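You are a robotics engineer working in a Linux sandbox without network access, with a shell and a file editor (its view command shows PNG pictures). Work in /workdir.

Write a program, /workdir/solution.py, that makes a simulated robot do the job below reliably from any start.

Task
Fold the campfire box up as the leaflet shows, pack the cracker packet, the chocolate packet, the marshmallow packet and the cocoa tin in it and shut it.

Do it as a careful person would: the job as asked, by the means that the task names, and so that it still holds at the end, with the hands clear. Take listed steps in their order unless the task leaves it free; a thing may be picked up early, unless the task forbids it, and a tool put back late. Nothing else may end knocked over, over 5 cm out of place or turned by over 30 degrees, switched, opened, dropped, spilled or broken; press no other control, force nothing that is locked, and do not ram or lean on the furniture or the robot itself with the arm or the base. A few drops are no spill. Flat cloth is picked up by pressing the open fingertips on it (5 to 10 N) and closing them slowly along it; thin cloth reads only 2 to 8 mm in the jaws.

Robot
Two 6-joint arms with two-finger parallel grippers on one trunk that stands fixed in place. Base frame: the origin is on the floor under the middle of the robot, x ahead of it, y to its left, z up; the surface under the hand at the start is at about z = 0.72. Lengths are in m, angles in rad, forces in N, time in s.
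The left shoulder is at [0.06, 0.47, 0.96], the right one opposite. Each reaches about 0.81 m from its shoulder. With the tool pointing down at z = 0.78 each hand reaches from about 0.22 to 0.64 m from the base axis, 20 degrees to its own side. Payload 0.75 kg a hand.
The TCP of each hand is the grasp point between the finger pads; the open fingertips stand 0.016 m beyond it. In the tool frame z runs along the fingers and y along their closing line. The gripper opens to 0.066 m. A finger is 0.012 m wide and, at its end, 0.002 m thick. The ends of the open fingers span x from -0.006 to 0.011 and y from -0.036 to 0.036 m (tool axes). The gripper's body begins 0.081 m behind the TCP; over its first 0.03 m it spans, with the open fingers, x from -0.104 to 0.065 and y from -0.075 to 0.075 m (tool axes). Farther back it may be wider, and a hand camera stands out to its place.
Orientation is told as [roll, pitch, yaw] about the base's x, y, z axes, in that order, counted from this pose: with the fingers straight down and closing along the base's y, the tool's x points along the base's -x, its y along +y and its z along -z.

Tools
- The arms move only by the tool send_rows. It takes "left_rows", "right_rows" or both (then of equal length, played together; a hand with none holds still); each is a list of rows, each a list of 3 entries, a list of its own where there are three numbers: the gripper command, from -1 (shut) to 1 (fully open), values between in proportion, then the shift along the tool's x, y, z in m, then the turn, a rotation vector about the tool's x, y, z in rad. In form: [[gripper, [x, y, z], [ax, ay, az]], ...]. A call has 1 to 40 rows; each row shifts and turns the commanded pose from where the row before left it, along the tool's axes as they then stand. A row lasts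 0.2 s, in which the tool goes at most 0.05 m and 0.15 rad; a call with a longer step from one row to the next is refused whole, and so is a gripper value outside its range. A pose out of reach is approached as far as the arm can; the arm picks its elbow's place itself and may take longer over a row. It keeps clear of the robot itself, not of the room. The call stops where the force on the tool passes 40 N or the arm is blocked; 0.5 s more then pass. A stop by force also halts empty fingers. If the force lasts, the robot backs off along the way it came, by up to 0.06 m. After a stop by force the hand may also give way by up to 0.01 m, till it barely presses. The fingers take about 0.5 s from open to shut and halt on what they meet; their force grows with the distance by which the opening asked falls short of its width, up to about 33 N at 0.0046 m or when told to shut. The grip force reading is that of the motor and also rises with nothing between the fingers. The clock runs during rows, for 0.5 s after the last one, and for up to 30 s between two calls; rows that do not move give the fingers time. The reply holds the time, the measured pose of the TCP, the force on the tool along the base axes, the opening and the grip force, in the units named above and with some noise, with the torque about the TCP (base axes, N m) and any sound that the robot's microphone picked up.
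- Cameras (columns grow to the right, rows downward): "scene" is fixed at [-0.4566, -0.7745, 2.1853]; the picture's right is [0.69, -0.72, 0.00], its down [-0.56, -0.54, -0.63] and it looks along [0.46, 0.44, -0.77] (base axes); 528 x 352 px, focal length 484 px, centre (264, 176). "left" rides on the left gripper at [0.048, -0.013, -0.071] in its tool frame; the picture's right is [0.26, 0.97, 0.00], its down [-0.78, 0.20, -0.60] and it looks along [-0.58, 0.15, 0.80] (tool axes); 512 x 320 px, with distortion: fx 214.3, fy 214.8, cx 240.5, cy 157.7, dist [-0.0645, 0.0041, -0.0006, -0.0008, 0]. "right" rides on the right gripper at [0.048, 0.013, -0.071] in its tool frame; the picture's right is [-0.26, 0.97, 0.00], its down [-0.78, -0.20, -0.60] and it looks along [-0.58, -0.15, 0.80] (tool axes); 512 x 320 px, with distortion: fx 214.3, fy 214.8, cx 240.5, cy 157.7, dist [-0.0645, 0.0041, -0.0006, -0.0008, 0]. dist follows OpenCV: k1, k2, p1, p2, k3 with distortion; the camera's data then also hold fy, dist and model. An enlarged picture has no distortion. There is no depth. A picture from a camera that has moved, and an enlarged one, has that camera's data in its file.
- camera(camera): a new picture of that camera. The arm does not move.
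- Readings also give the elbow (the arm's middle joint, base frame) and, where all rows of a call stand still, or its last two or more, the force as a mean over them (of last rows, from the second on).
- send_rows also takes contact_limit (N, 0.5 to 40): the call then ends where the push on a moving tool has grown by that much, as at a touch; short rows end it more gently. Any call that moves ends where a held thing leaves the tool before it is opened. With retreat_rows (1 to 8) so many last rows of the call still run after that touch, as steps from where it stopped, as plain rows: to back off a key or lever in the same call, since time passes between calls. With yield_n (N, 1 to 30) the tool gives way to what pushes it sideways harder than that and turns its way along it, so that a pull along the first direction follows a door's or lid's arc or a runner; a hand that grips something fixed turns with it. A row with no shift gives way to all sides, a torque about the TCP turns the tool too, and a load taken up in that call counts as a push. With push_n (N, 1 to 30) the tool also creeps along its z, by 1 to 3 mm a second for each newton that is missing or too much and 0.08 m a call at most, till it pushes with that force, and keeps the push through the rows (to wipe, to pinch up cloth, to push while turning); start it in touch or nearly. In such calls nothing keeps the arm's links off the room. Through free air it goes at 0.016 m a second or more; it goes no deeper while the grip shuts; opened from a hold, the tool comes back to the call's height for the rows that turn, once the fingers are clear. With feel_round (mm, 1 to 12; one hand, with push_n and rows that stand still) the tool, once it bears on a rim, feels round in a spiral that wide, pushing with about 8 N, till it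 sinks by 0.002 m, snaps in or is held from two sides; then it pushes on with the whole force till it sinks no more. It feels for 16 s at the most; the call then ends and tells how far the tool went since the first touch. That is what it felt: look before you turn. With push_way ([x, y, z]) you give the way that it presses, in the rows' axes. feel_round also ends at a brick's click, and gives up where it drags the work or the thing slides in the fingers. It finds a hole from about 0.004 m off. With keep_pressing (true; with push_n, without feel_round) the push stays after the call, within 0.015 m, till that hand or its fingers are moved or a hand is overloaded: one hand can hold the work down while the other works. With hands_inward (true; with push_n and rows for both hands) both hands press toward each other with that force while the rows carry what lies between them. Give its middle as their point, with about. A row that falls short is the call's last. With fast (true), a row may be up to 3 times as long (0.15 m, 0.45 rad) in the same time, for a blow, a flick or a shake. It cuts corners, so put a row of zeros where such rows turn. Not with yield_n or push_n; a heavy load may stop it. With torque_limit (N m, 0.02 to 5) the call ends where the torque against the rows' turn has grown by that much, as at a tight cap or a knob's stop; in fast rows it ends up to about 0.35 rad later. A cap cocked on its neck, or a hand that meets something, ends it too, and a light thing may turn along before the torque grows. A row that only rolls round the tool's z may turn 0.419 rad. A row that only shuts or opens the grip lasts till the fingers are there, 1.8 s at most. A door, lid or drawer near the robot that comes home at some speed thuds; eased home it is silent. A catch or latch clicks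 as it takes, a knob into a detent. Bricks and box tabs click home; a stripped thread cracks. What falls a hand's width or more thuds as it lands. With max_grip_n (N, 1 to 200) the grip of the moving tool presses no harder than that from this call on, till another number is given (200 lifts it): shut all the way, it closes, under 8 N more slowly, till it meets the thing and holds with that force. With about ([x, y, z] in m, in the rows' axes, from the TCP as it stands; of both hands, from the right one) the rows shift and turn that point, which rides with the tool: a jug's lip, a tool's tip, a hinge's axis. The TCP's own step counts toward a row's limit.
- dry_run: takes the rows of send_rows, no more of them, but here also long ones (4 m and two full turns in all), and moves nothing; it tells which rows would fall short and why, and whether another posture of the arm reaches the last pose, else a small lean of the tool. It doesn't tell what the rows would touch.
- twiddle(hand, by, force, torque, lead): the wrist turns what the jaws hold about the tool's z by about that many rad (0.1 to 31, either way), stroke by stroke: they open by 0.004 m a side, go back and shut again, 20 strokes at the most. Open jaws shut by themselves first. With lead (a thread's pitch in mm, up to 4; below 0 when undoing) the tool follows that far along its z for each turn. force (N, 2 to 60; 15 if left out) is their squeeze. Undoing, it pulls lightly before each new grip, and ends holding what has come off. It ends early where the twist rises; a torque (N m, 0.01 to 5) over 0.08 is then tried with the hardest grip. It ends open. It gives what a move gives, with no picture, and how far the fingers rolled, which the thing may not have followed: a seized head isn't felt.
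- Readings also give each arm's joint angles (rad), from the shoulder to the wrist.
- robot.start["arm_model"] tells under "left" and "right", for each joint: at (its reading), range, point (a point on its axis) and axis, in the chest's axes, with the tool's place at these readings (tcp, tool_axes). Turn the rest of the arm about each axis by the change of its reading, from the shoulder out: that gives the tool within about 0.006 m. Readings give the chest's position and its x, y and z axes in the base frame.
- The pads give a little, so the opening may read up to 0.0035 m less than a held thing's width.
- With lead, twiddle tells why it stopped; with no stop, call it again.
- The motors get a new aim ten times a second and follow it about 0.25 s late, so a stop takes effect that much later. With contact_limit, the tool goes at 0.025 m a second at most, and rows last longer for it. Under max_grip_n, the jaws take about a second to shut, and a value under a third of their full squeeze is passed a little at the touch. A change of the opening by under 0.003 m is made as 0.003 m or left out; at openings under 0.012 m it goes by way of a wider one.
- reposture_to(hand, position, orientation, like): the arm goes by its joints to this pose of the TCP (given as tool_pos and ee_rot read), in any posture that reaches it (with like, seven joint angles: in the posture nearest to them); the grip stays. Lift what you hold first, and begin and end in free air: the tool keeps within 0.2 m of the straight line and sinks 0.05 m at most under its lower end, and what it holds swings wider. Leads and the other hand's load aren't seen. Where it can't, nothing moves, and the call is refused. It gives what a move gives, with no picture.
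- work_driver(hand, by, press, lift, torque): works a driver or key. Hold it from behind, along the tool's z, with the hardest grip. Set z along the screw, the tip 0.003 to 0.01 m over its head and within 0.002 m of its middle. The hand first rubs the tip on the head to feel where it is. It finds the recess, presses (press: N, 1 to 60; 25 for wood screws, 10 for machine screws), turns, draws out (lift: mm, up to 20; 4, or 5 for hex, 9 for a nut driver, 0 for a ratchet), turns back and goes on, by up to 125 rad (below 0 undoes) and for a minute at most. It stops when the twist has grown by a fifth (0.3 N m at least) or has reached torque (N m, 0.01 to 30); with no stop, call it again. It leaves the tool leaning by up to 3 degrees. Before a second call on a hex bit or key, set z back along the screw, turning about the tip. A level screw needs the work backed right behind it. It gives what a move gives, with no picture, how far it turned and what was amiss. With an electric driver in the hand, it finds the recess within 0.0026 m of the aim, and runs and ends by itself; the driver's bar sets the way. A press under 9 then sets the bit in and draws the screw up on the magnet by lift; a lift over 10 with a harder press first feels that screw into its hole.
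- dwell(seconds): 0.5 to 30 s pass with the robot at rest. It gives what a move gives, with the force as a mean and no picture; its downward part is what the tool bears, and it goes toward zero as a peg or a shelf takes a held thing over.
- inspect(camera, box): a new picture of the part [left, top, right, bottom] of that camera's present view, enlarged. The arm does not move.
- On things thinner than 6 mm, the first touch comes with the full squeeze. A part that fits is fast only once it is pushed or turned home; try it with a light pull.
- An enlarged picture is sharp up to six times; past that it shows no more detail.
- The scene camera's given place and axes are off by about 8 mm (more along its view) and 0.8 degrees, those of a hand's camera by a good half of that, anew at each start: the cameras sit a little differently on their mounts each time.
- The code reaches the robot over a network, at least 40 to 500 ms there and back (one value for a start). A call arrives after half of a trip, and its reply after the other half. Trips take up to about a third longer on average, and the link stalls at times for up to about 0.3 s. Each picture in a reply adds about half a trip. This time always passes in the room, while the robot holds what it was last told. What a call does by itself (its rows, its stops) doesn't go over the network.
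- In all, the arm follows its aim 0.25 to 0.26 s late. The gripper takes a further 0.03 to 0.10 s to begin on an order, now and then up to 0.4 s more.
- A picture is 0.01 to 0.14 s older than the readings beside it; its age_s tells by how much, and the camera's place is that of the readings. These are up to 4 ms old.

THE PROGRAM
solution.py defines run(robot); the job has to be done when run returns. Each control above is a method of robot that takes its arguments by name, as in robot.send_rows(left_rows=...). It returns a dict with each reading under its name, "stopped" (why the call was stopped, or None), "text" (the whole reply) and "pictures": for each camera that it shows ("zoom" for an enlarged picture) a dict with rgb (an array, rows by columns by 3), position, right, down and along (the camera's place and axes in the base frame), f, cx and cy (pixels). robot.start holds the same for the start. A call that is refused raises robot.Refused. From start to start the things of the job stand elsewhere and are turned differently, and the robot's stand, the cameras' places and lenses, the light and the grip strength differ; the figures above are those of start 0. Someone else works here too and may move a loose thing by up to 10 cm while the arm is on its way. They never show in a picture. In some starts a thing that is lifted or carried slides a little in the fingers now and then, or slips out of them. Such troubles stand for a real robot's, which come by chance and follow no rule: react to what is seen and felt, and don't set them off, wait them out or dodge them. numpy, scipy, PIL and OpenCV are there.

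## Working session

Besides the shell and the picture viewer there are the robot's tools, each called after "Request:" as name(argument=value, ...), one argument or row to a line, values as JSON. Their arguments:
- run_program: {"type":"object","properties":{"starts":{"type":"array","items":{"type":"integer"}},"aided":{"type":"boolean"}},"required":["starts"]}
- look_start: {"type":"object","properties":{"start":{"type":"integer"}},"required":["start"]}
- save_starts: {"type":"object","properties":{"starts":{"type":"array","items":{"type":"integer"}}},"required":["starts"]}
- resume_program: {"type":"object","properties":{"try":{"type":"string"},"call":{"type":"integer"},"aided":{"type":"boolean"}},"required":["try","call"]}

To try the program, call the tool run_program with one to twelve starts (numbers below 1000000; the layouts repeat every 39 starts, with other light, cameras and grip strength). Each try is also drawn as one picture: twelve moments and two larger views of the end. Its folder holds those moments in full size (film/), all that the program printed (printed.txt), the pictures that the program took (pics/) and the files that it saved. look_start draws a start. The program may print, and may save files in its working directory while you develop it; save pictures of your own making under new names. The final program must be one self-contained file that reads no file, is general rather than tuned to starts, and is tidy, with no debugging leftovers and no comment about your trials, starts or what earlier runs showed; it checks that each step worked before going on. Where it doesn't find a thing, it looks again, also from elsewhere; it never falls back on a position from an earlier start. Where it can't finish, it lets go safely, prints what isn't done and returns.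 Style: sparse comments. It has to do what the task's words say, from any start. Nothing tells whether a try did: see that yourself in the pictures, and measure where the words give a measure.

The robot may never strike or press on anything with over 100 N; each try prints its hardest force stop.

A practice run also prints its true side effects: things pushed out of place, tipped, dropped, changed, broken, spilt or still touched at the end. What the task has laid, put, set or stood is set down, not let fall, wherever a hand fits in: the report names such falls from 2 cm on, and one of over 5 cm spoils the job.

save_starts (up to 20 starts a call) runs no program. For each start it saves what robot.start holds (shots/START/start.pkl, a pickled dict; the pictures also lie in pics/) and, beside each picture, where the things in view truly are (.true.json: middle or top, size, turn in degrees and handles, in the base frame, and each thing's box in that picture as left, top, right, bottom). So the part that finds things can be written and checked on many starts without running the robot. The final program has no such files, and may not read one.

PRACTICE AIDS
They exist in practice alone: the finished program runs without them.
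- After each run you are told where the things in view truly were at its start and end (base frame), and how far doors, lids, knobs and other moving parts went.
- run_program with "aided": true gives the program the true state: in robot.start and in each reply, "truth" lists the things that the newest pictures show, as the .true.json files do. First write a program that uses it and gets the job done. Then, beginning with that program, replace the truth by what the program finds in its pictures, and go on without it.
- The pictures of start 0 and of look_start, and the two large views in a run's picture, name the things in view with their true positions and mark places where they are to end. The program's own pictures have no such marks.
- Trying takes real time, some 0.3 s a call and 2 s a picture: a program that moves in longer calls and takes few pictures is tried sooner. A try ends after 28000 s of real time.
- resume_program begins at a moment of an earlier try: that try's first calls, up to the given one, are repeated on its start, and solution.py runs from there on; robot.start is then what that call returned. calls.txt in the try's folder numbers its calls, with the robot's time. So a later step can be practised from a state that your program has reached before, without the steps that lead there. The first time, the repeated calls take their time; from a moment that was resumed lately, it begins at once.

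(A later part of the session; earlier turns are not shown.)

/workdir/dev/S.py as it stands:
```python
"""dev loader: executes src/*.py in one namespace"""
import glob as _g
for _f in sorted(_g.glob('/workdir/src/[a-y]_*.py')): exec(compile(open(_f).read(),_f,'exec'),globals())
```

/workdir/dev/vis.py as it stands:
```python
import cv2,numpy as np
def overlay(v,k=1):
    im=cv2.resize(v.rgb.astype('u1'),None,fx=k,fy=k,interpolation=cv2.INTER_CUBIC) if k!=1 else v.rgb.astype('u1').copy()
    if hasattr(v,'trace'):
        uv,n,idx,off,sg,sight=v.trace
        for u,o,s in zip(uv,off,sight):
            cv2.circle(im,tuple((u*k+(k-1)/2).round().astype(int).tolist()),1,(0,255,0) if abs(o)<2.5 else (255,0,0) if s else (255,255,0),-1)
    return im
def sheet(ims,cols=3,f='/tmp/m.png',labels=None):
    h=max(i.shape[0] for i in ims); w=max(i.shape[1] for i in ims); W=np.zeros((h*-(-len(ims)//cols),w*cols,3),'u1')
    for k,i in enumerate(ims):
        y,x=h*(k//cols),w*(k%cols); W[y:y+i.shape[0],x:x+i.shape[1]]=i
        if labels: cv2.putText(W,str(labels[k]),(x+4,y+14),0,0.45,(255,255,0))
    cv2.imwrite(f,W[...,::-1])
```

```bash
cd /workdir; cat src/c_view.py src/d_fit.py src/e_world.py
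```

```text
def sample(image, uv):
    flat = uv.reshape(-1, uv.shape[-2], 2).astype('f4')
    out = cv2.remap(image, flat[..., 0], flat[..., 1], cv2.INTER_LINEAR)
    return out.reshape(uv.shape[:-1] + image.shape[2:])


class View:
    """A picture without distortion; hand and q tell where a hand's camera was."""

    def __init__(self, picture, hand=None, q=None):
        self.hand, self.q = hand, q
        self.eye = np.array(picture['position'], float)
        self.axes = frame(picture['along'], picture['right'])
        self.f, self.centre = picture['f'], np.array([picture['cx'], picture['cy']], float)
        rgb = np.asarray(picture['rgb'], 'f4')
        if picture.get('dist') is not None:
            matrix = lambda fy: np.array([[self.f, 0, self.centre[0]], [0, fy, self.centre[1]], [0, 0, 1]])
            given = matrix(picture.get('fy', self.f))
            self.centre = self.centre + (30, 20)
            maps = cv2.initUndistortRectifyMap(given, np.array(picture['dist'], float), None, matrix(self.f),
                                               (rgb.shape[1] + 60, rgb.shape[0] + 40), cv2.CV_32FC1)
            rgb = cv2.remap(rgb, *maps, cv2.INTER_CUBIC)
        self.rgb = cv2.GaussianBlur(rgb, (0, 0), 0.7).clip(0, 255)

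    def pixels(self, local):
        return local[..., :2] / np.maximum(local[..., 2:], 1e-3) * self.f + self.centre

    def project(self, points, camera):
        return self.pixels((points - camera[0]) @ camera[1])

    def rays(self, uv, camera):
        return np.concatenate([(uv - self.centre) / self.f, np.ones(uv.shape[:-1] + (1,))], -1) @ camera[1].T

    def inside(self, uv, border=3):
        return ((uv > border) & (uv < np.array(self.rgb.shape[1::-1]) - border)).all(-1)


def covered(solids, eye, rays):
    return np.any([solid.hit((eye - p) @ R, rays @ R) for solid, p, R in solids], 0)


def silhouette(view, camera, solids):
    """Which edge points of the solids stand against the background, and their outward normals in the picture."""
    rim = np.concatenate([solid.rim((camera[0] - p) @ R) for solid, p, R in solids])
    points = edge_points(solids)
    tangents = np.vstack([solid.tangents @ R.T for solid, _, R in solids])
    outward = np.vstack([(solid.face1 + solid.face2) @ R.T for solid, _, R in solids])
    uv = view.project(points, camera)
    along = view.project(points + tangents * 1e-3, camera) - uv
    index = np.flatnonzero(rim & view.inside(uv) & (np.linalg.norm(along, axis=1) > 0.05)
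                           & ((points - camera[0]) @ camera[1][:, 2] > 0.03))
    uv, normal = uv[index], unit(along[index])[:, ::-1] * [1, -1]
    normal *= np.sign(((view.project(points[index] + outward[index] * 1e-4, camera) - uv) * normal).sum(1))[:, None]
    free = ~np.any([covered(solids, camera[0], view.rays(uv + normal * d, camera)) for d in (1, 5)], 0)
    return index[free], normal[free]


def edge_points(solids):
    return np.vstack([solid.points @ R.T + p for solid, p, R in solids])


def finger_outline(opening):
    """Points on the fingertips' silhouettes in tool axes, the edges' directions and points within the fingers."""
    rows = []
    for s in (-1, 1):
        half = opening * 500 - 0.4
        for a, b, count in (((8.9, 0, 0), (-1.1, 0, 0), 5), ((-1.1, 0, 0), (-10.9, 3.4, -20), 8),
                            ((8.9, 2.1, 0), (13.3, 10, -20), 8)):
            a, b, within = (np.add(v, (0, half, 0)) * (1, s, 1) / 1000 for v in (a, b, (1, 2, -8)))
            rows += [(a + (b - a) * t, unit(b - a), within) for t in np.linspace(0.2, 0.8 if count == 5 else 1, count)]
    return np.array(rows).transpose(1, 0, 2)


def find_mount(view, tip, axes, opening):
    """The camera's true place in tool axes, from where the open fingertips show, and the misfit in pixels."""
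    points, tangents, within = finger_outline(opening)
    given, turn = (view.eye - tip) @ axes, axes.T @ view.axes
    bright = view.rgb.max(2)
    pixels = lambda p, m: view.project(p, (given + m[:3], turn @ rv([0, 0, m[3]])))
    m, prior = np.zeros(4), np.array([0.005, 0.005, 0.005, 0.006])
    for reach in (4, 3, 2, 2):
        uv = pixels(points, m)
        normal = unit(pixels(points + tangents * 1e-3, m) - uv)[:, ::-1] * [1, -1]
        normal *= np.sign(((uv - pixels(within, m)) * normal).sum(1))[:, None]
        if reach == 4:
            shifts = np.mgrid[-30:31, -30:31].reshape(2, -1).T[:, None]
            level = np.log(bright + 25)
            for part in np.split(np.arange(len(uv)), 2):
                at, n = uv[part] + shifts, 3 * normal[part]
                uv[part] += shifts[(sample(level, at + n) - sample(level, at - n)).clip(-1, 0.5).mean(1).argmax()]
        steps = np.arange(-reach, reach + 0.1, 0.25)
        profile = sample(bright, uv[:, None] + steps[:, None] * normal[:, None])
        rise = profile[:, 4:] - profile[:, :-4]
        seen, clear = uv + normal * steps[rise.argmax(1) + 2][:, None], rise.max(1) > 6
        misfit = lambda m: ((pixels(points, m) - seen) * normal).sum(1)[clear]
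        m = least_squares(lambda m: np.r_[misfit(m) / 0.4, m / prior], m, loss='soft_l1', x_scale=prior).x
    return given + m[:3], turn @ rv([0, 0, m[3]]), np.sqrt((np.sum(misfit(m) ** 2) + (~clear).sum()) / len(clear))
def card_edges(view, camera, solids, uv, normal, steps):
    """Along each normal: how clearly card gives way to the blue table, and whether it is one of the two."""
    r, g, b = np.moveaxis(sample(view.rgb, uv[:, None] + steps[:, None] * normal[:, None]) + 2, -1, 0)
    hue = np.stack([np.log(r / g), np.log(b / g)], -1)
    tan = (r > 45) & (np.abs(hue - (0.24, -0.38)) < (0.16, 0.24)).all(-1)
    own = np.median(hue[tan], 0) if tan.sum() > 50 else np.array([0.24, -0.38])
    card = (r > 24) & (np.abs(hue - own) < np.add((0.1, 0.16), 1.5 / r[..., None])).all(-1)
    table = b > 1.08 * r + 2
    blue = b - r * np.exp(own[1] - own[0])
    shift = lambda a, k: np.roll(a, -k, 1)
    rise = (shift(blue, 2) - shift(blue, -2)) / (shift(b, 5) + 30)
    return rise * shift(card, -6) * shift(table, 5), (card | table) & (np.maximum(r, b) > 50)


def fit(view, scene, mean, cov, edges=card_edges, noise=0.0005):
    """Moves the state, within its covariance, till the silhouette of scene(state) lies on the picture's edges.

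    Returns the state, its covariance, the number of points matched and their share of those in sight."""
    value, axes = np.linalg.eigh(cov)
    root = (axes * np.sqrt(value.clip(0)))[:, value > 1e-10]
    rng = np.random.default_rng(0)
    w, spread = np.zeros(root.shape[1]), np.eye(root.shape[1])
    for stage in range(4):
        camera, solids = scene(mean + root @ w)
        index, normal = silhouette(view, camera, solids)
        if len(index) < 8:
            return mean, cov, 0, 0.0
        points = edge_points(solids)[index]
        uv = view.project(points, camera)
        J = []
        for column in root.T:
            c, s = scene(mean + root @ w + column * 1e-3)
            J.append(((view.project(edge_points(s)[index], c) - uv) * normal).sum(1) * 1e3)
        J = np.array(J).T
        sigma = np.hypot(0.5, noise * view.f / ((points - camera[0]) @ camera[1][:, 2]))
        reach = np.clip(3 * np.sqrt(((J @ spread) * J).sum(1)) + 3 * sigma + 2, 4, 60)
        steps = np.arange(-int(reach.max()) - 4, int(reach.max()) + 4.1, 0.5)
        rise, known = edges(view, camera, solids, uv, normal, steps)
        before, after = np.roll(rise, 1, 1), np.roll(rise, -1, 1)
        strength = rise * (rise > before) * (rise >= after) * (np.abs(steps) < reach[:, None])
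        at = steps + 0.25 * ((after - before) / (2 * rise - before - after + 1e-9)).clip(-1, 1)
        best = np.argsort(-strength, 1)[:, :3]
        peaks = np.where(np.take_along_axis(strength, best, 1) > 0.08, np.take_along_axis(at, best, 1), 1e3)
        peaks += (J @ w)[:, None]
        weight = min(1, 25 / len(index))
        if stage < 2:
            for _ in range(7):
                draws = w + rng.standard_normal((500, len(w))) @ np.linalg.cholesky(spread + 1e-9 * np.eye(len(w))).T
                width = np.sqrt(((J @ spread) * J).sum(1) / 2 + 4 * sigma ** 2)
                off = np.abs((draws @ J.T)[..., None] - peaks).min(2) / width
                cost = 6 * weight * (off ** 2 / (1 + off ** 2)).sum(1) + 0.15 * (draws ** 2).sum(1)
                elite = draws[np.argsort(cost)[:50]]
                w, spread = elite.mean(0), 0.25 * spread + 0.75 * np.cov(elite.T)
        for scale in (6, 4, 3, 2, 2):
            target = peaks[np.arange(len(peaks)), np.abs(peaks - (J @ w)[:, None]).argmin(1)]
            off = (target - J @ w) / sigma
            trust = weight / sigma ** 2 / (1 + (off / scale) ** 2) ** 2
            posterior = np.linalg.inv(np.eye(len(w)) + J.T * trust @ J)
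            w = posterior @ J.T @ (trust * target)
        spread = 0.15 * np.eye(len(w)) + posterior if stage == 0 else posterior
    matched = int((np.abs(off) < 2.5).sum())
    sight = (known[:, np.abs(steps) <= 4].mean(1) > 0.6) | (np.abs(off) < 2.5)
    view.trace = uv, normal, index, off, sigma, sight
    return mean + root @ w, root @ posterior @ root.T, matched, matched / max(1, sight.sum())
class World:
    """A Kalman filter over the errors of arms and cameras, the places of things and the creases' angles."""

    def __init__(self):
        arm = [0.025, 0.007, 0.008, 0.045, 0.045, 0.04, 0.005, 0.003, 0.003, 0.006, 0.006, 0.003]
        sigmas = {'left': arm, 'right': arm, 'scene': [0.01] * 3 + [0.012] * 3, 'jitter': [0] * 6, 'box': [0] * 3}
        sigmas.update({name: [0] for name in CREASES})
        sigmas.update({name: [0] * 3 for name in ITEMS})
        ends = np.cumsum([len(s) for s in sigmas.values()])
        self.at = {name: np.arange(end - len(s), end) for (name, s), end in zip(sigmas.items(), ends)}
        self.x, self.P = np.zeros(ends[-1]), np.diag(np.concatenate(list(sigmas.values())) ** 2)
        self.kin, self.mount = {}, {}

    def __getitem__(self, name):
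        return self.x[self.at[name]]

    def guess(self, name, value, sigma):
        i = self.at[name]
        self.x[i], self.P[i], self.P[:, i] = value, 0, 0
        self.blur(name, sigma)

    def blur(self, name, sigma):
        self.P[self.at[name], self.at[name]] += np.square(sigma)

    def sigma(self, name):
        return np.sqrt(self.P[self.at[name], self.at[name]])

    def angle(self, crease):
        return float(np.degrees(self[crease][0]))

    def expect(self, crease, degrees, sigma=5):
        self.guess(crease, rad(degrees), rad(sigma))

    def point(self, x, y, z=0):
        return np.r_[self['box'][:2], TABLE] + self.way(x, y, z) / 1000

    def way(self, x, y, z=0):
        return rz(self['box'][2]) @ [x, y, z]

    def camera(self, view, x=None):
        x = self.x if x is None else x
        error, jitter = x[self.at[view.hand or 'scene']], x[self.at['jitter']]
        if view.hand is None:
            return view.eye + error[:3], rv(error[3:]) @ view.axes
        p, R = self.kin[view.hand].true(view.q, error)
        Q = R @ rv(error[9:] + jitter[3:])
        offset, turn = self.mount[view.hand]
        return p - TIP_X * R[:, 0] + jitter[:3] + Q @ offset, Q @ turn

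    def solids(self, thing, x=None):
        x = self.x if x is None else x
        place = x[self.at[thing]]
        if thing == 'box':
            return pose_panels(place, [x[self.at[name][0]] for name in CREASES])
        return [(ITEMS[thing].solid, np.r_[place[:2], TABLE], rz(place[2]))]

    def match(self, view, thing):
        """The state that this view suggests, its covariance, the points matched and their share."""
        self.guess('jitter', 0, [0.0004] * 3 + [0.002] * 3 if view.hand else 0)
        names = [view.hand or 'scene', 'jitter', thing] + (CREASES if thing == 'box' else [])
        i = np.concatenate([self.at[name] for name in names])
        i = i[self.P[i, i] > 1e-12]

        def scene(part):
            x = self.x.copy()
            x[i] = part
            return self.camera(view, x), self.solids(thing, x)

        before = self.P[np.ix_(i, i)]
        mean, cov, count, share = fit(view, scene, self.x[i], before, card_edges if thing == 'box' else item_edges)
        gain = np.linalg.solve(before + 1e-14 * np.eye(len(i)), self.P[i]).T
        return self.x + gain @ (mean - self.x[i]), self.P - gain @ (before - cov) @ gain.T, count, share

    def choose(self, view, thing, suppositions):
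        """Keeps the supposition that the view bears out best, if it bears out any."""
        kept, tries = (self.x, self.P), []
        for suppose in suppositions:
            self.x, self.P = kept[0].copy(), kept[1].copy()
            suppose()
            tries.append(self.match(view, thing))
        x, P, count, share = max(tries, key=lambda t: t[2] * t[3] ** 2)
        good = count >= 20 and share > 0.7
        self.x, self.P = (x, (P + P.T) / 2) if good else kept
        return good

    def see(self, view, thing='box'):
        return self.choose(view, thing, [lambda: None])

    def measure(self, view, crease, angles):
        return self.choose(view, 'box', [lambda a=a: self.expect(crease, a, 6) for a in angles])

    def plan_view(self, view, height=0.0):
        """The picture laid onto a level plane over the table, cell by cell of GRID."""
        camera = self.camera(view)
        cells = np.dstack([GRID, np.full(GRID.shape[:2], TABLE + height)])
        return sample(view.rgb, view.project(cells, camera))

    def find_box(self, view):
        """Searches the whole table for the box, folded as it is known to be."""
        r, g, b = np.moveaxis(self.plan_view(view) + 2, -1, 0)
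        tan = (r > 40) & (np.abs(np.log(r / g) - 0.24) < 0.16) & (np.abs(np.log(b / g) + 0.38) < 0.24)
        evidence = np.pad(tan.astype('f4') - ((b > 1.1 * r) & (b > 50)), 100)
        sight = np.array([0.4, 0, TABLE]) - self.camera(view)[0]
        angles, found = [self[name][0] for name in CREASES], []
        for yaw in rad(np.arange(0, 360, 3)):
            shape = np.zeros((201, 201), 'u1')
            for solid, p, R in pose_panels(np.array([0, 0, yaw]), angles):
                corners = solid.outline @ R[:, :2].T + p
                corners = corners[:, :2] - (corners[:, 2:] - TABLE) * sight[:2] / sight[2]
                cv2.fillConvexPoly(shape, np.int32((corners / CELL + 100.5)[:, ::-1]), 1)
            ring = cv2.dilate(shape, np.ones((9, 9), 'u1')) - shape
            score = cv2.matchTemplate(evidence, shape.astype('f4') - ring * (ring > 0) * np.float32(1.5), cv2.TM_CCORR)
            found.append((score.max(), np.r_[GRID[np.unravel_index(score.argmax(), score.shape)], yaw]))
        best = max(found, key=lambda f: f[0])[1]
        turned = max((f for f in found if np.cos(f[1][2] - best[2]) < 0), key=lambda f: f[0])[1]
        return self.choose(view, 'box', [lambda p=p, k=k: self.guess('box', p, np.multiply([0.03, 0.03, 0.08], k))
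                                         for p, k in ((best, 0.4), (best, 1), (turned, 0.4))])


CELL = 0.004
GRID = np.mgrid[0.1:0.85:CELL, -0.8:0.8:CELL].transpose(1, 2, 0)
```

```bash
cd /workdir; cat src/f_arm.py src/g_rig.py src/h_lever.py
```

```text
@lru_cache(None)
def hand_shape(opening_mm):
    """The hand as boxes [low, high] in tool axes from the fingertips, and as points."""
    boxes = [[-20, -76, -118, 20, 76, -88], [38, -14, -112, 66, 14, -82], [-116, -26, -158, -38, 26, -108],
             [-42, -40, -216, 42, 40, -118]]
    half = opening_mm / 2
    for near, far, x0, x1, thick in ((0, 8, -4, 10, 5), (8, 20, -11, 13, 10), (20, 45, -20, 20, 20), (45, 88, -28, 28, 26)):
        boxes += [[x0, half, -far, x1, half + thick, -near], [x0, -half - thick, -far, x1, -half, -near]]
    boxes = np.array(boxes, float).reshape(-1, 2, 3) / 1000 - (TIP_X, 0, 0)
    grids = [np.meshgrid(*[np.linspace(a, b, int((b - a) / 0.025) + 2) for a, b in zip(*box)]) for box in boxes]
    return boxes, np.vstack([np.stack(grid, -1).reshape(-1, 3) for grid in grids])


def hand_points(p, R, grip):
    return hand_shape(round(33 * (grip + 1) / 4) * 4)[1] @ R.T + p


def clearance(pose, points):
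    p, R, grip = pose[:3]
    boxes, local = hand_shape(round(33 * (grip + 1) / 4) * 4)[0], ((points - p) @ R)[:, None]
    return np.linalg.norm(np.maximum(boxes[:, 0] - local, local - boxes[:, 1]).clip(0), axis=2).min(initial=1)


def gap(one, other):
    return min(clearance(one, hand_points(*other[:3])), clearance(other, hand_points(*one[:3])))


def jaws(mm):
    return float(np.clip(mm / 33 - 1, -1, 1))


FREE = np.zeros(3)


class Arm:
    """Turns paths of (tip, axes, grip, push) into rows, leading the soft joints by their sag, friction and load."""

    def __init__(self, name, start, world):
        self.name, self.world = name, world
        self.side = 1 if name == 'left' else -1
        self.sign = np.array([-1, 1, 1, -1, 1, -1.0]) if name == 'left' else np.ones(6)
        self.kin = world.kin[name] = Kin(np.add(start['chest position'], [0.06, 0.47 * self.side, 0]))
        self.way, self.grip = np.zeros(6), 1.0
        self.read(start)
        self.sync(self.q + self.lead(self.q, FREE))

    def read(self, reply):
        value = lambda key: np.array(reply[f'{self.name}_{key}'], float)
        R = Rotation.from_euler('xyz', value('ee_rot')).as_matrix() @ DOWN_AXES
        self.q = self.kin.ik(value('tool_pos') + TIP * R[:, 2], R, value('joint angles')[[0, 1, 3, 4, 5, 6]] * self.sign)
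        self.force, self.torque, self.opening = value('ft_force'), value('torque'), 1000 * float(value('opening'))

    def lead(self, q, push):
        motion, weight = self.kin.levers(q)
        friction = np.abs(weight - motion @ push / 20) * [0, 27, 23, 0, 0, 0] + [2.5, 1, 2, 3, 3, 3]
        return (weight * [0, -38, -37, -30, -65, 0] + self.way * friction) / 1000 + motion @ push / STIFFNESS

    def sync(self, command):
        self.command, self.aim, self.push = command, self.q.copy(), FREE
        self.bias = command - self.q - self.lead(self.q, FREE)

    def pose(self, q=None):
        return self.kin.true(self.q if q is None else q, self.world[self.name])

    def solve(self, p, R, near=None):
        return self.kin.solve(p, R, self.world[self.name], near)

    def room(self, poses):
        """The least room, in rad, to the joint limits, the straight wrist and the robot's own platform."""
        least, q = 1, None
        for p, R, grip, *_ in poses:
            q, points = self.solve(p, R, q), hand_points(p, R, grip)
            platform = np.maximum(points[:, 0] - 0.183, points[:, 2] - 0.85).min()
            least = min(least, (q - LOW).min(), (HIGH - q).min(), HIGH[1] - 0.04 - q[1], q[4] - 0.25, 10 * platform)
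        return least

    def path(self, waypoints, step, turn):
        last, out = (*self.pose(self.aim), self.grip, self.push), []
        for point in waypoints:
            new = [old if value is None else value for old, value in zip(last, (*point, None, None, None))]
            shift, spin, more = new[0] - last[0], rotvec(last[1].T @ new[1]), new[3] - last[3]
            count = int(max(np.linalg.norm(v) / most for v, most in ((shift, step), (spin, turn), (more, 4)))) + 1
            out += [(last[0] + shift * t, last[1] @ rv(spin * t), new[2], last[3] + more * t)
                    for t in np.arange(1, count + 1) / count]
            last = new
        return out

    def rows(self, path):
        rows = []
        for p, R, grip, push in path:
            q = self.solve(p, R, self.aim)
            loading = self.kin.levers(q)[0] @ (push - self.push) / STIFFNESS
            self.way = np.clip(self.way + (q - self.aim + 0.3 * loading) / 0.002, -1, 1)
            self.aim, self.push, self.grip, self.bias = q, push, grip, 0.7 * self.bias
            goal = q + self.lead(q, push) + self.bias
            shift, spin = self.step(goal)
            over = max(np.linalg.norm(shift) / 0.047, np.linalg.norm(spin) / 0.14)
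            if over > 1:
                goal = self.command + (goal - self.command) / over
                shift, spin = self.step(goal)
            self.command = goal
            rows.append([float(grip), shift.tolist(), spin.tolist()])
        return rows

    def step(self, goal):
        (p0, R0), (p1, R1) = self.kin.fk(self.command), self.kin.fk(goal)
        return R0.T @ (p1 - p0 - TIP * (R1[:, 2] - R0[:, 2])), rotvec(R0.T @ R1)
class Stopped(Failed):
    pass


class Rig:
    def __init__(self, robot):
        self.robot, self.world, self.reply = robot, World(), robot.start
        self.arms = {hand: Arm(hand, robot.start, self.world) for hand in HANDS}
        self.scene = View(robot.start['pictures']['scene'])
        self.unsure, self.out = set(self.arms.values()), set()

    def take(self, reply):
        self.reply = reply
        for arm in self.arms.values():
            arm.read(reply)

    def vet(self, paths):
        for k in range(len(next(iter(paths.values()))) - 1, -1, -2):
            poses = [paths[hand][k][:3] if hand in paths else (*arm.pose(), arm.grip) for hand, arm in self.arms.items()]
            if gap(*poses) < 0.003:
                raise Failed('the hands would meet')
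        for hand, path in paths.items():
            q = self.arms[hand].aim
            for p, R, _, _ in path:
                q = self.arms[hand].solve(p, R, q)
                if (q < LOW).any() or (q > HIGH).any():
                    raise Failed(f'out of the {hand} arm\'s reach: {q.round(2)}')

    def go(self, moves, step=0.03, turn=0.09, **options):
        """Plays {arm: waypoints}; a waypoint is (tip, axes, grip, push), where None or nothing keeps the last."""
        paths = {arm.name: arm.path(points, step, turn) for arm, points in moves.items()}
        count = max(map(len, paths.values()))
        paths = {hand: path + path[-1:] * (count - len(path)) for hand, path in paths.items()}
        self.vet(paths)
        for first in range(0, count, 40):
            rows = {f'{hand}_rows': self.arms[hand].rows(path[first:first + 40]) for hand, path in paths.items()}
            try:
                self.take(self.robot.send_rows(**rows, **options))
                trouble = self.reply['stopped'] or ('out of reach' in self.reply['text'] and 'out of reach')
            except self.robot.Refused as refusal:
                trouble = str(refusal)
            if trouble:
                for arm in moves:
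                    arm.sync(arm.q.copy())
                self.unsure |= set(moves)
                raise Stopped(trouble)

    def trace(self, arm, poses, **options):
        """Goes through the poses one by one, leading the arm by as much as its load holds it back."""
        lead = FREE
        for p, R, grip, *_ in poses:
            self.go({arm: [(p + lead, R, grip)]}, 0.008, **options)
            lead = np.clip(lead + 0.7 * (p - arm.pose()[0]), -0.018, 0.018)

    def reset(self, arm):
        """Makes the commanded pose known again; the hand has to be in free air."""
        p, R = arm.kin.fk(arm.q)
        q = arm.q
        self.take(self.robot.reposture_to(hand=arm.name, position=(p - TIP * R[:, 2]).tolist(),
                                          orientation=Rotation.from_matrix(R @ DOWN_AXES).as_euler('xyz').tolist(),
                                          like=np.insert(q * arm.sign, 2, 0).tolist()))
        arm.way = np.clip(arm.way + (arm.q - q) / 0.002, -1, 1)
        arm.sync(q)
        self.unsure.discard(arm)

    def above(self, arm, p, R, grip, clear):
        p = p + UP * max(0, TABLE + clear - hand_points(p, R, grip)[:, 2].min())
        inward = unit((arm.kin.S - p) * [1, 1, 0])
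        options = [p + inward * d for d in (0, 0.02, 0.04, 0.07, 0.1)]
        return max(options, key=lambda o: min(arm.room([(o, R, grip)]), 0.05))

    def travel(self, arm, p, R, grip=None, clear=0.11):
        """Up till the hand clears this height, over by the joints, and down."""
        grip = arm.grip if grip is None else grip
        self.out.add(arm)
        here, axes = arm.pose(arm.aim)
        points = [(self.above(arm, here, axes, arm.grip, clear), axes, None, FREE)]
        if arm in self.unsure:
            self.go({arm: points})
            self.reset(arm)
        a, b = arm.solve(*points[0][:2], arm.aim), arm.solve(self.above(arm, p, R, grip, clear), R)
        for q in np.linspace(a, b, int(np.abs(b - a).max() / 0.07) + 2)[1:]:
            tip, axes = arm.pose(q)
            points.append((tip + UP * max(0, TABLE + clear - hand_points(tip, axes, grip)[:, 2].min()), axes, grip))
        self.go({arm: points + [(p, R)]}, 0.04, 0.12)

    def parking(self, arm):
        """A pose off the work where the arm hides the least of the table from the scene camera."""
        spots = np.mgrid[0.27:0.58:0.05, -0.4:0.41:0.05, TABLE:TABLE + 0.1].reshape(3, -1).T
        rays, options = unit(spots - self.scene.eye), []
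        for x, y, z in ((0.32, 0.47, 0.93), (0.3, 0.58, 0.93), (0.45, 0.55, 0.93), (0.52, 0.53, 0.93), (0.07, 0.2, 0.95)):
            p = np.array([x, y * arm.side, z])
            out = unit((p - arm.kin.S) * [1, 1, 0])
            R = frame(out * 0.3 - UP, -out)
            joints = np.vstack([arm.kin.chain(arm.solve(p, R))[2][1:4], p]) - self.scene.eye
            links = np.vstack([np.linspace(a, b, 8) for a, b in zip(joints, joints[1:])])
            hidden = np.linalg.norm(np.cross(links[:, None], rays), axis=2).min(0) < 0.06
            options.append((hidden @ (0.5 - np.abs(spots[:, 1])) + 0.5 * (x < 0.2) + x, p, R))
        return min(options, key=lambda o: o[0])[1:]

    def park(self, arm, clear=0.11):
        self.travel(arm, *self.parking(arm), None, clear)
        self.out.discard(arm)

    def look(self, arm):
        return View(self.robot.camera(camera=arm.name)['pictures'][arm.name], arm.name, arm.q)

    def overview(self, centre=None, radius=0.3):
        if centre is None:
            return View(self.robot.camera(camera='scene')['pictures']['scene'])
        camera = self.world.camera(self.scene)
        uv, r = self.scene.project(centre, camera), radius * self.scene.f / np.linalg.norm(centre - camera[0])
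        size = np.array(self.scene.rgb.shape[1::-1])
        box = np.r_[np.clip(uv - r, 0, size - 20), np.clip(uv + r, 20, size)].astype(int).tolist()
        return View(self.robot.inspect(camera='scene', box=box)['pictures']['zoom'])
def tilted(toward, degrees, x):
    """Tool axes with the fingers pointing down and by so much toward a level direction."""
    c, s = cs(degrees)
    return frame(toward * s - UP * c, x)


def roomiest(options, hindrance=lambda choice: 0):
    """Of (cost, arm, poses, choice) options, the choice that leaves its arm room at the least cost and hindrance."""
    rooms = [arm.room(poses) for _, arm, poses, _ in options]
    merits = [(min(room, 0.12) - cost, choice) for room, (cost, _, _, choice) in zip(rooms, options) if room > 0]
    best = -0.5, None
    for merit, choice in sorted(merits, key=lambda m: -m[0]):
        if merit > best[0]:
            best = max(best, (merit - hindrance(choice), choice), key=lambda m: m[0])
    if best[1] is None:
        raise Failed('no pose within reach')
    return best[1]


class Stance:
    """A hand's poses in a plane across a crease: u (mm) toward the flat panel's free edge, z up from the table.

    The heel is the finger on the crease's inner side, the toe the outer one; roll (degrees) lifts the toe."""

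    def __init__(self, rig, arm, crease, along, lean, flip):
        self.rig, self.arm, self.lean, self.flip = rig, arm, lean, flip
        _, _, at, self.way = PANELS[crease]
        self.at = at * [1000, 1000, 0] + np.abs(self.way[[1, 0, 2]]) * along
        self.load = 0

    def frame(self):
        out = self.rig.world.way(*self.way)
        return self.rig.world.point(*self.at), out, np.cross(out, UP)

    def pose(self, u, z, roll, opening, finger=-1, grip=None, push=(0, 0)):
        origin, out, axis = self.frame()
        turn = rv(axis * rad(roll))
        z += 1 + 5 * abs(cs(self.lean)[1]) * cs(roll)[0]
        tip = origin + (out * u + UP * z - finger * turn @ out * opening / 2) / 1000
        return (tip, turn @ tilted(axis, self.lean, axis * self.flip), jaws(opening if grip is None else grip),
                out * push[0] + UP * (push[1] - self.load))

    def finger(self, which=-1):
        """Where the heel (-1) or the toe (1) is now, as u, z and roll."""
        origin, out, _ = self.frame()
        p, R = self.arm.pose()
        across = R[:, 1] * np.sign(R[:, 1] @ out)
        tip = (p - origin) * 1000 + which * across * self.arm.opening / 2
        roll = np.degrees(np.arctan2(across[2], across @ out))
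        return tip @ out, tip[2] - 1 - 5 * abs(R[2, 0]), roll

    def go(self, *points, press=None, step=0.006, **options):
        self.rig.go({self.arm: points}, step, 0.06, **options)
        if press:
            self.load = float(np.clip(self.load + 0.4 * (press - self.arm.force[2]), 0.6 * press, 1.35 * press))


class Lever(Stance):
    """Folds a panel with one hand: the heel pins the parent panel while the toe takes the free edge up and over."""

    def plan(self, width, rest, top):
        """Sets the heel's place and the (roll, opening) steps. Below 32 degrees the edge sticks on the pad."""
        self.rest, self.heel = rest, max(width * cs(rest)[0] + 1.5 * cs(rest)[1] - 62.5, -width - 4)
        self.press, h = (23 if rest < 5 else 18 if rest < 32 else 16), -self.heel
        self.steps = [(roll, 58) for roll in (10, 19, 27, 34 if rest < 5 else 39)]
        if rest >= 32:
            most, self.steps = min(46, np.degrees(np.arcsin(min(1, 0.62 * width / h)))), []
            top = min(top, 180 if h > 0.8 * width else 90 + most)
            for angle in np.linspace(rest, top, int((top - rest) / 11) + 2)[1:]:
                roll = np.clip(min(angle - 60, 20 + 1.5 * (175 - angle)), 0, most)
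                c, s = cs(angle - roll)
                edge, tip = width * c + 1.5 * s + h * cs(roll)[0], (h * cs(angle)[1] + 1.5 * cs(angle)[0] + 2) / s
                self.steps.append((roll, float(np.clip(edge if c > 0 else tip, 12, 66))))

    def outline(self):
        return [self.pose(self.heel, z, roll, opening)
                for z, (roll, opening) in [(55, (0, 66)), (3, (-3, 66)), (3, self.steps[len(self.steps) // 2]),
                                           (3, self.steps[-1]), (3, (self.steps[-1][0], 66))]]

    def seat(self):
        flat = self.rest < 5
        self.roll = -3.5 if flat else 0
        self.go(self.pose(self.heel, 9, self.roll, 66))
        self.aim = 2 * self.heel - self.finger()[0]
        self.go(self.pose(self.aim, 3, self.roll, 66))
        self.load = self.press
        for _ in range(5):
            self.go(self.pose(self.aim, 3, self.roll, 66), press=self.press)
            short = -2.5 - self.finger()[2]
            if abs(self.arm.force[2] - self.press) < 5 and (short < 0.15 or not flat):
                break
            self.roll += np.clip(short, 0, 0.8) * flat

    def move(self, roll, opening, grip, squeeze):
        before, was = self.roll, self.arm.opening
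        self.roll = roll
        self.go(*[self.pose(self.aim, 3, before + (roll - before) * t, was + (opening - was) * t, grip=grip) for t in (0.5, 1)],
                press=self.press, max_grip_n=squeeze)

    def prise(self):
        squeeze = 12 if self.rest < 5 else 9
        for _ in range(4):
            opening = self.arm.opening
            self.move(self.roll, opening - 5, opening - 7.5, squeeze)
            if self.arm.opening > opening - 4.5:
                break
        for roll, _ in self.steps:
            opening = self.arm.opening
            self.move(roll, opening - 1, max(12, opening - 7.5), squeeze)
            if self.rest < 5 and self.arm.opening < opening - 6.5:
                break

    def push(self):
        for roll, opening in self.steps:
            opening = max(opening, self.arm.opening - 11)
            self.move(roll, opening, opening, 14)

    def let_go(self):
        heel, opening, self.load = self.finger()[0], self.arm.opening, 9
        self.go(*[self.pose(heel, 3, self.roll, d) for d in np.linspace(opening, 66, int((66 - opening) / 5) + 2)])
        heel, self.load = self.finger()[0], 0
        self.go(self.pose(heel, 3, self.roll, 66), self.pose(heel, 20, self.roll, 66), step=0.01)
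```

```bash
cd /workdir; cat src/j_job.py; cat dev/H.py; cat solution.py
```

```text
STATION = np.array([0.405, -0.1])


class Job(Rig):
    def survey(self):
        for arm in self.arms.values():
            self.park(arm)
        if not self.world.find_box(self.overview(np.array([0.4, 0, TABLE]), 0.45)):
            raise Failed('the blank is not in sight')
        self.world.see(self.overview(self.world.point(0, 75), 0.33))
        self.lidward = 1 if self.world.way(0, 1)[1] > 0 else -1
        self.lid_arm, self.front_arm = [self.arms[hand] for hand in HANDS[::self.lidward]]
        for arm in self.arms.values():
            self.calibrate(arm)
            self.park(arm)
        self.world.see(self.overview(self.world.point(0, 75), 0.33))

    def calibrate(self, arm):
        good = 0
        for yaw, lean, height in ((0, 15, 0.15), (70, 0, 0.11), (-60, 25, 0.11), (0, 0, 0.08), (35, 30, 0.09)):
            options = []
            for y in range(0, 200, 40):
                spot = self.world.point(0, 140 + y if arm is self.lid_arm else -y) + UP * height
                spot[0] = np.clip(spot[0], 0.33, 0.43)
                out = unit((spot - arm.kin.S) * [1, 1, 0])
                for more in (0, 12, -12):
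                    pose = spot, tilted(out, lean + more, rz(rad(yaw)) @ -out), 1
                    options.append((y / 4000 + abs(more) / 500, arm, [pose], pose))
            self.travel(arm, *roomiest(options), clear=0.07)
            view = self.look(arm)
            if arm.name not in self.world.mount:
                offset, turn, misfit = find_mount(view, *arm.kin.fk(arm.q), arm.opening / 1000)
                if misfit > 0.8:
                    continue
                self.world.mount[arm.name] = offset, turn
            good += self.world.see(view)
        if good < 3:
            raise Failed(f'the {arm.name} camera does not make out the blank')

    def stance(self, kind, crease, alongs, poses, arms=None, hindrance=lambda stance: 0):
        options = []
        for arm in arms or self.arms.values():
            for along in alongs:
                for lean in (0, 8, -8, 16, -16, 24, -24, 32, -32):
                    for flip in (1, -1):
                        stance = kind(self, arm, crease, along, lean, flip)
                        wrist = abs(arm.solve(*stance.pose(0, 0, 0, 0)[:2])[5])
                        cost = 0.002 * abs(lean) + 0.004 * wrist + 0.0002 * abs(along - alongs[0]) + 0.02 * (arm not in self.out)
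                        options.append((cost, arm, poses(stance), stance))
        return roomiest(options, hindrance)

    def alone(self, arm):
        for other in self.out - {arm}:
            self.park(other)

    def withdraw(self, arm, wider=0, by=0.05):
        p, R = arm.pose()
        self.go({arm: [(p, R, jaws(arm.opening + wider), FREE), (p + unit(UP - 2 * R[:, 2]) * by,)]}, 0.015)

    def obstacles(self, *but):
        solids = [solid for name, solid in zip(PANELS, self.world.solids('box')) if name not in but]
        points = edge_points(solids)
        return points[points[:, 2] > TABLE + 0.012]

    def fold(self, crease, enough=None):
        width, alongs, top = FOLDS[crease[0] if isinstance(crease, tuple) else crease]
        world, angles = self.world, [self.world.angle(crease)]
        moving = [crease] + [name for name, panel in PANELS.items() if panel[1] == crease]

        def poses(lever):
            lever.plan(width, world.angle(crease), top)
            return lever.outline()

        for _ in range(9):
            card = self.obstacles(*moving)
            lever = self.stance(Lever, crease, alongs, poses, None, lambda lever: crowding(lever.outline(), card))
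            arm = lever.arm
            self.alone(arm)
            self.travel(arm, *lever.pose(lever.heel, 30 if angles[-1] < 5 else 60, 0, 66)[:3], clear=0.07)
            world.blur('box', [0.002, 0.002, 0.01])
            if not world.measure(self.look(arm), crease, angles):
                raise Failed(f'cannot make out {crease}')
            angle = world.angle(crease)
            if angle > (enough or 0.6 * (top - 12) - 7):
                break
            try:
                lever.plan(width, angle, top)
                lever.go(lever.pose(lever.heel, 30 if angle < 5 else 55, 0, 66), step=0.02)
                lever.seat()
                lever.prise() if angle < 32 else lever.push()
                lever.let_go()
            except Stopped:
                self.withdraw(arm, 66)
            world.blur('box', [0.008, 0.008, 0.04])
            angles = range(max(0, int(angle) - 12), 110, 12)
            world.expect(crease, min(angle + 20, 90))

    def shift(self, goal, handles):
        """Slides the box to the goal by one of its standing walls."""
        world = self.world
        for _ in range(5):
            start = world['box']
            way = np.r_[goal[:2] - start[:2], wrap(goal[2] - start[2])]
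            if (np.abs(way) < (0.008, 0.015, 0.04)).all():
                return
            options = []
            for crease in handles:
                width, alongs, _ = FOLDS[crease[0] if isinstance(crease, tuple) else crease]
                angle = world.angle(crease)
                grasp = lambda s, r, opening, grip=None: s.pose(*np.multiply(cs(s.angle), r), s.angle - 90, opening, 0, grip)

                for part in (1, 0.6, 0.3):
                    def poses(s):
                        s.angle, s.width, s.part, s.crease = angle, width, part, crease
                        return [grasp(s, width + 25, 30)] + [carried(grasp(s, width - 16, 30), start, way * part * t) for t in (0, 0.5, 1)]
                    try:
                        options.append(self.stance(Stance, crease, alongs, poses))
                        break
                    except Failed:
                        pass
            if not options:
                raise Failed('no hand reaches a wall to slide the box by')
            s = max(options, key=lambda s: s.part)
            self.alone(s.arm)
            self.travel(s.arm, *grasp(s, s.width + 25, 30)[:3], clear=0.06)
            world.blur('box', [0.005, 0.005, 0.03])
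            if not world.measure(self.look(s.arm), s.crease, [s.angle]):
                raise Failed('lost sight of the box')
            way += (start - world['box']) / s.part
            start, s.angle = world['box'], world.angle(s.crease)
            held = grasp(s, s.width - 16, 30, 0)
            s.go(grasp(s, s.width + 20, 30), grasp(s, s.width - 16, 30), step=0.01)
            s.go(held, max_grip_n=20)
            lifted = (held[0] + UP * 0.003, *held[1:])
            s.go(*[carried(lifted, start, way * s.part * t) for t in np.linspace(0, 1, 6)], carried(held, start, way * s.part), step=0.012)
            self.withdraw(s.arm, 25, 0.045)
            world.guess('box', start + way * s.part, [0.012, 0.012, 0.06])
            if not world.see(self.look(s.arm)):
                raise Failed('lost sight of the box')

    def attitude(self, arm, paths, hindrance):
        """The best of the paths that paths(R) lists for tool axes R."""
        out, options = unit((paths(DOWN_AXES)[0][0][0] - arm.kin.S) * [1, 1, 0]), []
        for lean, swing in [(0, 0)] + [(lean, swing) for lean in (12, 23, 33) for swing in (0, 35, -35, 70, -70)]:
            for spin in range(-135, 136, 45):
                for k, path in enumerate(paths(tilted(rz(rad(swing)) @ out, lean, rz(rad(spin)) @ -out))):
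                    options.append((0.001 * lean + 0.0001 * abs(spin) + 0.01 * k, arm, path[::max(1, len(path) // 3)], path))
        return roomiest(options, hindrance)

    def hold(self, arm, spots, work, press=16):
        """Pins the box to the table with shut fingertips, out of the way of the other hand's poses."""
        card = self.obstacles()
        (p, R, _), = self.attitude(arm, lambda R: [[(self.world.point(*spot) + UP * 0.004, R, -1)] for spot in spots],
                                   lambda path: crowding(path, card) + meeting(path[0], work))
        self.travel(arm, p + UP * 0.01, R, -1, 0.085)
        self.go({arm: [(p, R, -1, -UP * press)]}, 0.005)

    def lift_off(self, arm):
        self.go({arm: [(*arm.pose(), None, FREE), (arm.pose()[0] + UP * 0.02,)]}, 0.01)

    def clamp(self, arm, side, alongs, avoid):
        """Pinches a side upright and presses it on the table."""
        world, card = self.world, self.obstacles(side)
        poses = lambda s: [s.pose(8, 75, 0, 46, 0), s.pose(8, 22, 0, 46, 0), s.pose(0, 20, 0, 0, 0)]
        s = self.stance(Stance, side, alongs, poses, [arm],
                        lambda s: 2 * max(0, 0.09 - clearance(poses(s)[2], avoid)) + crowding(poses(s), card))
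        self.travel(arm, *poses(s)[0][:3], 0.075)
        world.blur('box', [0.004, 0.004, 0.02])
        if not world.measure(self.look(arm), side, [world.angle(side)]):
            raise Failed('lost sight of the box')
        s.go(s.pose(8, 60, 0, 46, 0), poses(s)[1], step=0.012)
        s.go(*[s.pose(8 * t, 20, 0, 46 * t, 0) for t in (0.7, 0.4, 0.1, 0)], s.pose(0, 20, 0, 0, 0, push=(0, -12)), max_grip_n=200)
        return s

    def unclamp(self, s):
        s.go(s.pose(0, 20, 0, 0, 0), *[s.pose(8 * t, 22, 0, 46 * t, 0) for t in (0.2, 0.5, 1)], s.pose(8, 70, 0, 46, 0), step=0.012)

    def tuck(self, ear):
        side, end = ear[1], -1 if ear[0] == 'front ear' else 1
        arm, other = (self.lid_arm, self.front_arm)[::end]
        at = lambda a, z=48: self.world.point(side * (91.5 - 36 * cs(a)[1] + 11 * cs(a)[0]),
                                              end * (83.3 + 36 * cs(a)[0] + 11 * cs(a)[1]), z)
        self.alone(other)
        s = self.clamp(other, ('side', side), [-end * y for y in (55, 40, 25)], np.linspace(at(165), at(165, 220), 8))
        held, card = (*other.pose(), -1), self.obstacles(ear, ('side', side))
        sweep = [at(a) for a in (*range(-20, 166, 15), 165, 140)] + [at(130, 85)]
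        path = self.attitude(arm, lambda R: [[(p + 0.016 * R[:, 2], R, -1) for p in sweep]],
                             lambda path: meeting(held, path[7::3]) + crowding(path[::3], card))
        self.travel(arm, *path[0], 0.075)
        self.go({arm: path[1:-2]}, 0.008)
        self.go({arm: path[-2:]}, 0.01)
        self.world.expect(ear, 90, 8)
        self.park(arm)
        self.unclamp(s)

    def roll_in(self):
        world, arm = self.world, self.front_arm
        self.fold('top', 8)

        def on_inner(angle, r):
            (c, s), (c2, s2) = cs(angle), cs(angle / 2)
            return -6.8 * s2 - r * s + 2 * c, 51.4 + 6.8 * c2 + r * c + 2 * s

        def poses(s):
            lift = [s.pose(*np.multiply(cs(a), r), -40, 36, 1) for a, r in
                    ((1.5, 116), (2, 98), (8, 93), (17, 88), (28, 85), (41, 84), (54, 84), (67, 84), (80, 84))]
            lift += [s.pose(*on_inner(a, r), -40, 36, 1) for a, r in ((10, 26), (40, 24), (70, 22))]
            swap = [s.pose(*on_inner(70, 22), -8, opening, finger) for opening, finger in ((18, 1), (0, 1), (14, -1), (28, -1), (42, -1))]
            down = []
            for angle, r, slack, roll in ((85, 24, 12, -14), (105, 27, 7, -12), (125, 30, 3, -8), (142, 32, 0, -3), (158, 33, 0, 0), (172, 34, 0, 0)):
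                u, z = on_inner(angle, r)
                down.append(s.pose(u, z, roll, (1.5 + slack - u) / cs(roll)[0]))
            return lift + swap + down

        s = self.stance(Stance, 'front', [0], lambda s: poses(s)[::3], [arm])
        self.park(arm)
        self.hold(self.lid_arm, [(0, 45), (0, 60)], poses(s)[10::3])
        self.travel(arm, *poses(s)[0][:3], 0.06)
        world.see(self.look(arm))
        self.trace(arm, poses(s), max_grip_n=200)
        s.go(s.pose(-3.4, 17, 0, 10, 0, 0))
        return s


def crowding(poses, points):
    return 30 * max(0, 0.009 - min(clearance(pose, points) for pose in poses))


def meeting(pose, others):
    return 5 * max(0, 0.03 - min(gap(pose, other) for other in others))


def carried(pose, place, way):
    """The pose, moved along with a thing at this place that goes this way (x, y, yaw)."""
    centre, turn = np.r_[place[:2], 0], rz(way[2])
    return (centre + turn @ (pose[0] - centre) + np.r_[way[:2], 0], turn @ pose[1], *pose[2:])


FOLDS = {'top': (54.4, (0,), 90), 'side': (50.2, (0, 30, -30, 55, -55), 143), 'wing': (42, (235, 260, 210), 164), 'flap': (42, (0, 30, -30), 171)}
"""dev harness: loads src, logs every move and every view to out.txt"""
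import sys,os,pickle,inspect,time
sys.path.insert(0,'/workdir/dev')
import S
from S import *
from vis import overlay
J=None
def truth(): return {t['name'].replace('campfire ',''):t for t in J.reply.get('truth',[])}
def angles():
    return ' '.join(sorted(f"{''.join(w[0] for w in t['name'].split()[2:])}={t['now']:.0f}" for t in J.reply.get('truth',[]) if abs(t.get('now',0))>0.5))
def boxtxt():
    b=truth().get('box')
    if not b: return ''
    w=J.world['box']; e=rz(-w[2])[:2,:2]@(np.array(b['centre'][:2])-w[:2])*1000
    return 'b[%.0f %.0f %.0f%s]'%(*e,np.degrees(wrap(rad(b['yaw'])-w[2])),' t%.0f'%b['tilt'] if b['tilt'] else '')
def caller():
    fr=[f for f in inspect.stack(0)[2:] if f.function not in('go','_go','<listcomp>','<lambda>')]
    st=next((f.frame.f_locals['self'] for f in fr if isinstance(f.frame.f_locals.get('self'),Stance)),None)
    return fr[0].function+(':'+fr[1].function if fr[0].function in('travel','see','measure') else ''),st
N=[0]
def short(c): return c if isinstance(c,str) else ('l' if c[1]<0 else 'r')+''.join(w[0] for w in c[0].split())
def install(job):
    global J
    J=job; sys.stdout=open('out.txt','w',buffering=1); os.makedirs('ov',exist_ok=True)
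    go0,see0,match0=Rig.go,World.choose,World.match
    def _go(self,moves,*a,**k):
        err=None
        try: go0(self,moves,*a,**k)
        except Failed as e: err=e
        name,st=caller(); o='#%d %.0f %s'%(N[0],self.reply['clock'],name); B=rz(self.world['box'][2])
        f=lambda v,d=0:' '.join('%.*f'%(d,x) for x in v)
        for arm in moves:
            if st and st.arm is arm:
                _,out,ax=st.frame(); T=(arm.torque-np.cross(TIP*arm.pose()[1][:,2],arm.force))@ax
                o+=' %s A[%s] B[%s] o%.1f S%.0f F[%.0f %.0f %.0f] T%.2f'%(arm.name[0],f(st.finger(),1),f(st.finger(1)[:2],1),arm.opening,self.reply[arm.name+'_finger_force'],arm.force@out,arm.force@ax,arm.force[2],T)
            else:
                p=arm.pose()[0]; o+=' %s[%s] e[%s] F[%s] o%.0f'%(arm.name[0],f((p-self.world.point(0,0))@B*1000),f((p-arm.pose(arm.aim)[0])@B*1000,1),f(arm.force@B),arm.opening)
        note=[l[:110] for l in self.reply['text'].split('\n') if not l.startswith(('left_','right_','left joints','right joints','chest','clock','stops so'))]
        print(o,angles(),boxtxt(),'ERR %s'%err if err else '',note or '')
        if err: raise err
    def _match(self,view,thing):
        r=match0(self,view,thing); k=r[2]*r[3]**2
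        if k>=getattr(view,'bestk',-1): view.bestk=k; view.best=(r[2],r[3]); cv2.imwrite('ov/%03d_%s.png'%(view.no,thing.split()[0]),overlay(view)[...,::-1])
        return r
    def report(view,ok,extra=''):
        w=J.world; print('  VIEW %d %s %s n%d %.2f'%(view.no,view.hand or 'scene','ok' if ok else 'BAD',*getattr(view,'best',(0,0))),extra,'|',angles(),boxtxt())
    def _see(self,view,thing='box',*a,**k):
        view.bestk=-1; ok=see0(self,view,thing,*a,**k); t=truth().get(thing)
        report(view,ok,' '.join('%s=%.0f'%(short(c),self.angle(c)) for c in CREASES if abs(self.angle(c))>1.5) if thing=='box' else thing+(' err[%.0f %.0f %.0f]'%(*(self[thing][:2]-t['centre'][:2])*1000,np.degrees(wrap(2*(self[thing][2]-rad(t['yaw'])))/2)) if t else '')); return ok
    init0=View.__init__
    def _init(self,*a,**k): init0(self,*a,**k); self.no=N[0]
    Rig.go,World.choose,World.match,View.__init__=_go,_see,_match,_init
class Counted:
    def __init__(s,robot): s.r=robot; s.start=robot.start; s.Refused=robot.Refused
    def __getattr__(s,n):
        f=getattr(s.r,n)
        def g(**k): N[0]+=1; return f(**k)
        return g
def checkpoint(name):
    d={k:v for k,v in J.__dict__.items() if k not in('robot','reply')}
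    pickle.dump((N[0],d),open('ck_%s.pkl'%name,'wb')); print('CHECKPOINT',name,N[0])
def start(robot,ck=None):
    job=Job.__new__(Job)
    if ck:
        N[0],d=pickle.load(open('/workdir/runs/'+ck,'rb')); job.__dict__.update(d); job.robot=Counted(robot); job.reply=robot.start; job.__dict__.setdefault('out',set())
    else: job.__init__(Counted(robot))
    install(job); return job
def guard(f):
    import traceback
    try: f()
    except Exception: traceback.print_exc(file=sys.stdout)
import sys,os; sys.path.insert(0,'/workdir/dev')
from H import *
def run(robot):
    j=start(robot,'048_start2/ck_mid.pkl'); guard(lambda:job(j))
def job(j):
    for e in (('front ear',-1),('front ear',1),('back ear',1),('back ear',-1)):
        j.tuck(e)
    for a in j.arms.values(): j.park(a)
    j.world.blur('box',[0.005,0.005,0.03])
    j.world.see(j.overview(j.world.point(0,0),0.25)); checkpoint('ears')
    s=j.roll_in(); j.overview(j.world.point(0,-60),0.12)
    s.go(s.pose(-3.4, 17, 0, 10, 0, 0,push=(0,-12))); 
    s.go(s.pose(-3.4, 17, 0, 30, 0),s.pose(-3.4, 70, 0, 30, 0)); j.look(s.arm); j.lift_off(j.lid_arm)
    for a in j.arms.values(): j.park(a)
    j.overview(j.world.point(0,-20),0.15); print(angles()); checkpoint('front')
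```

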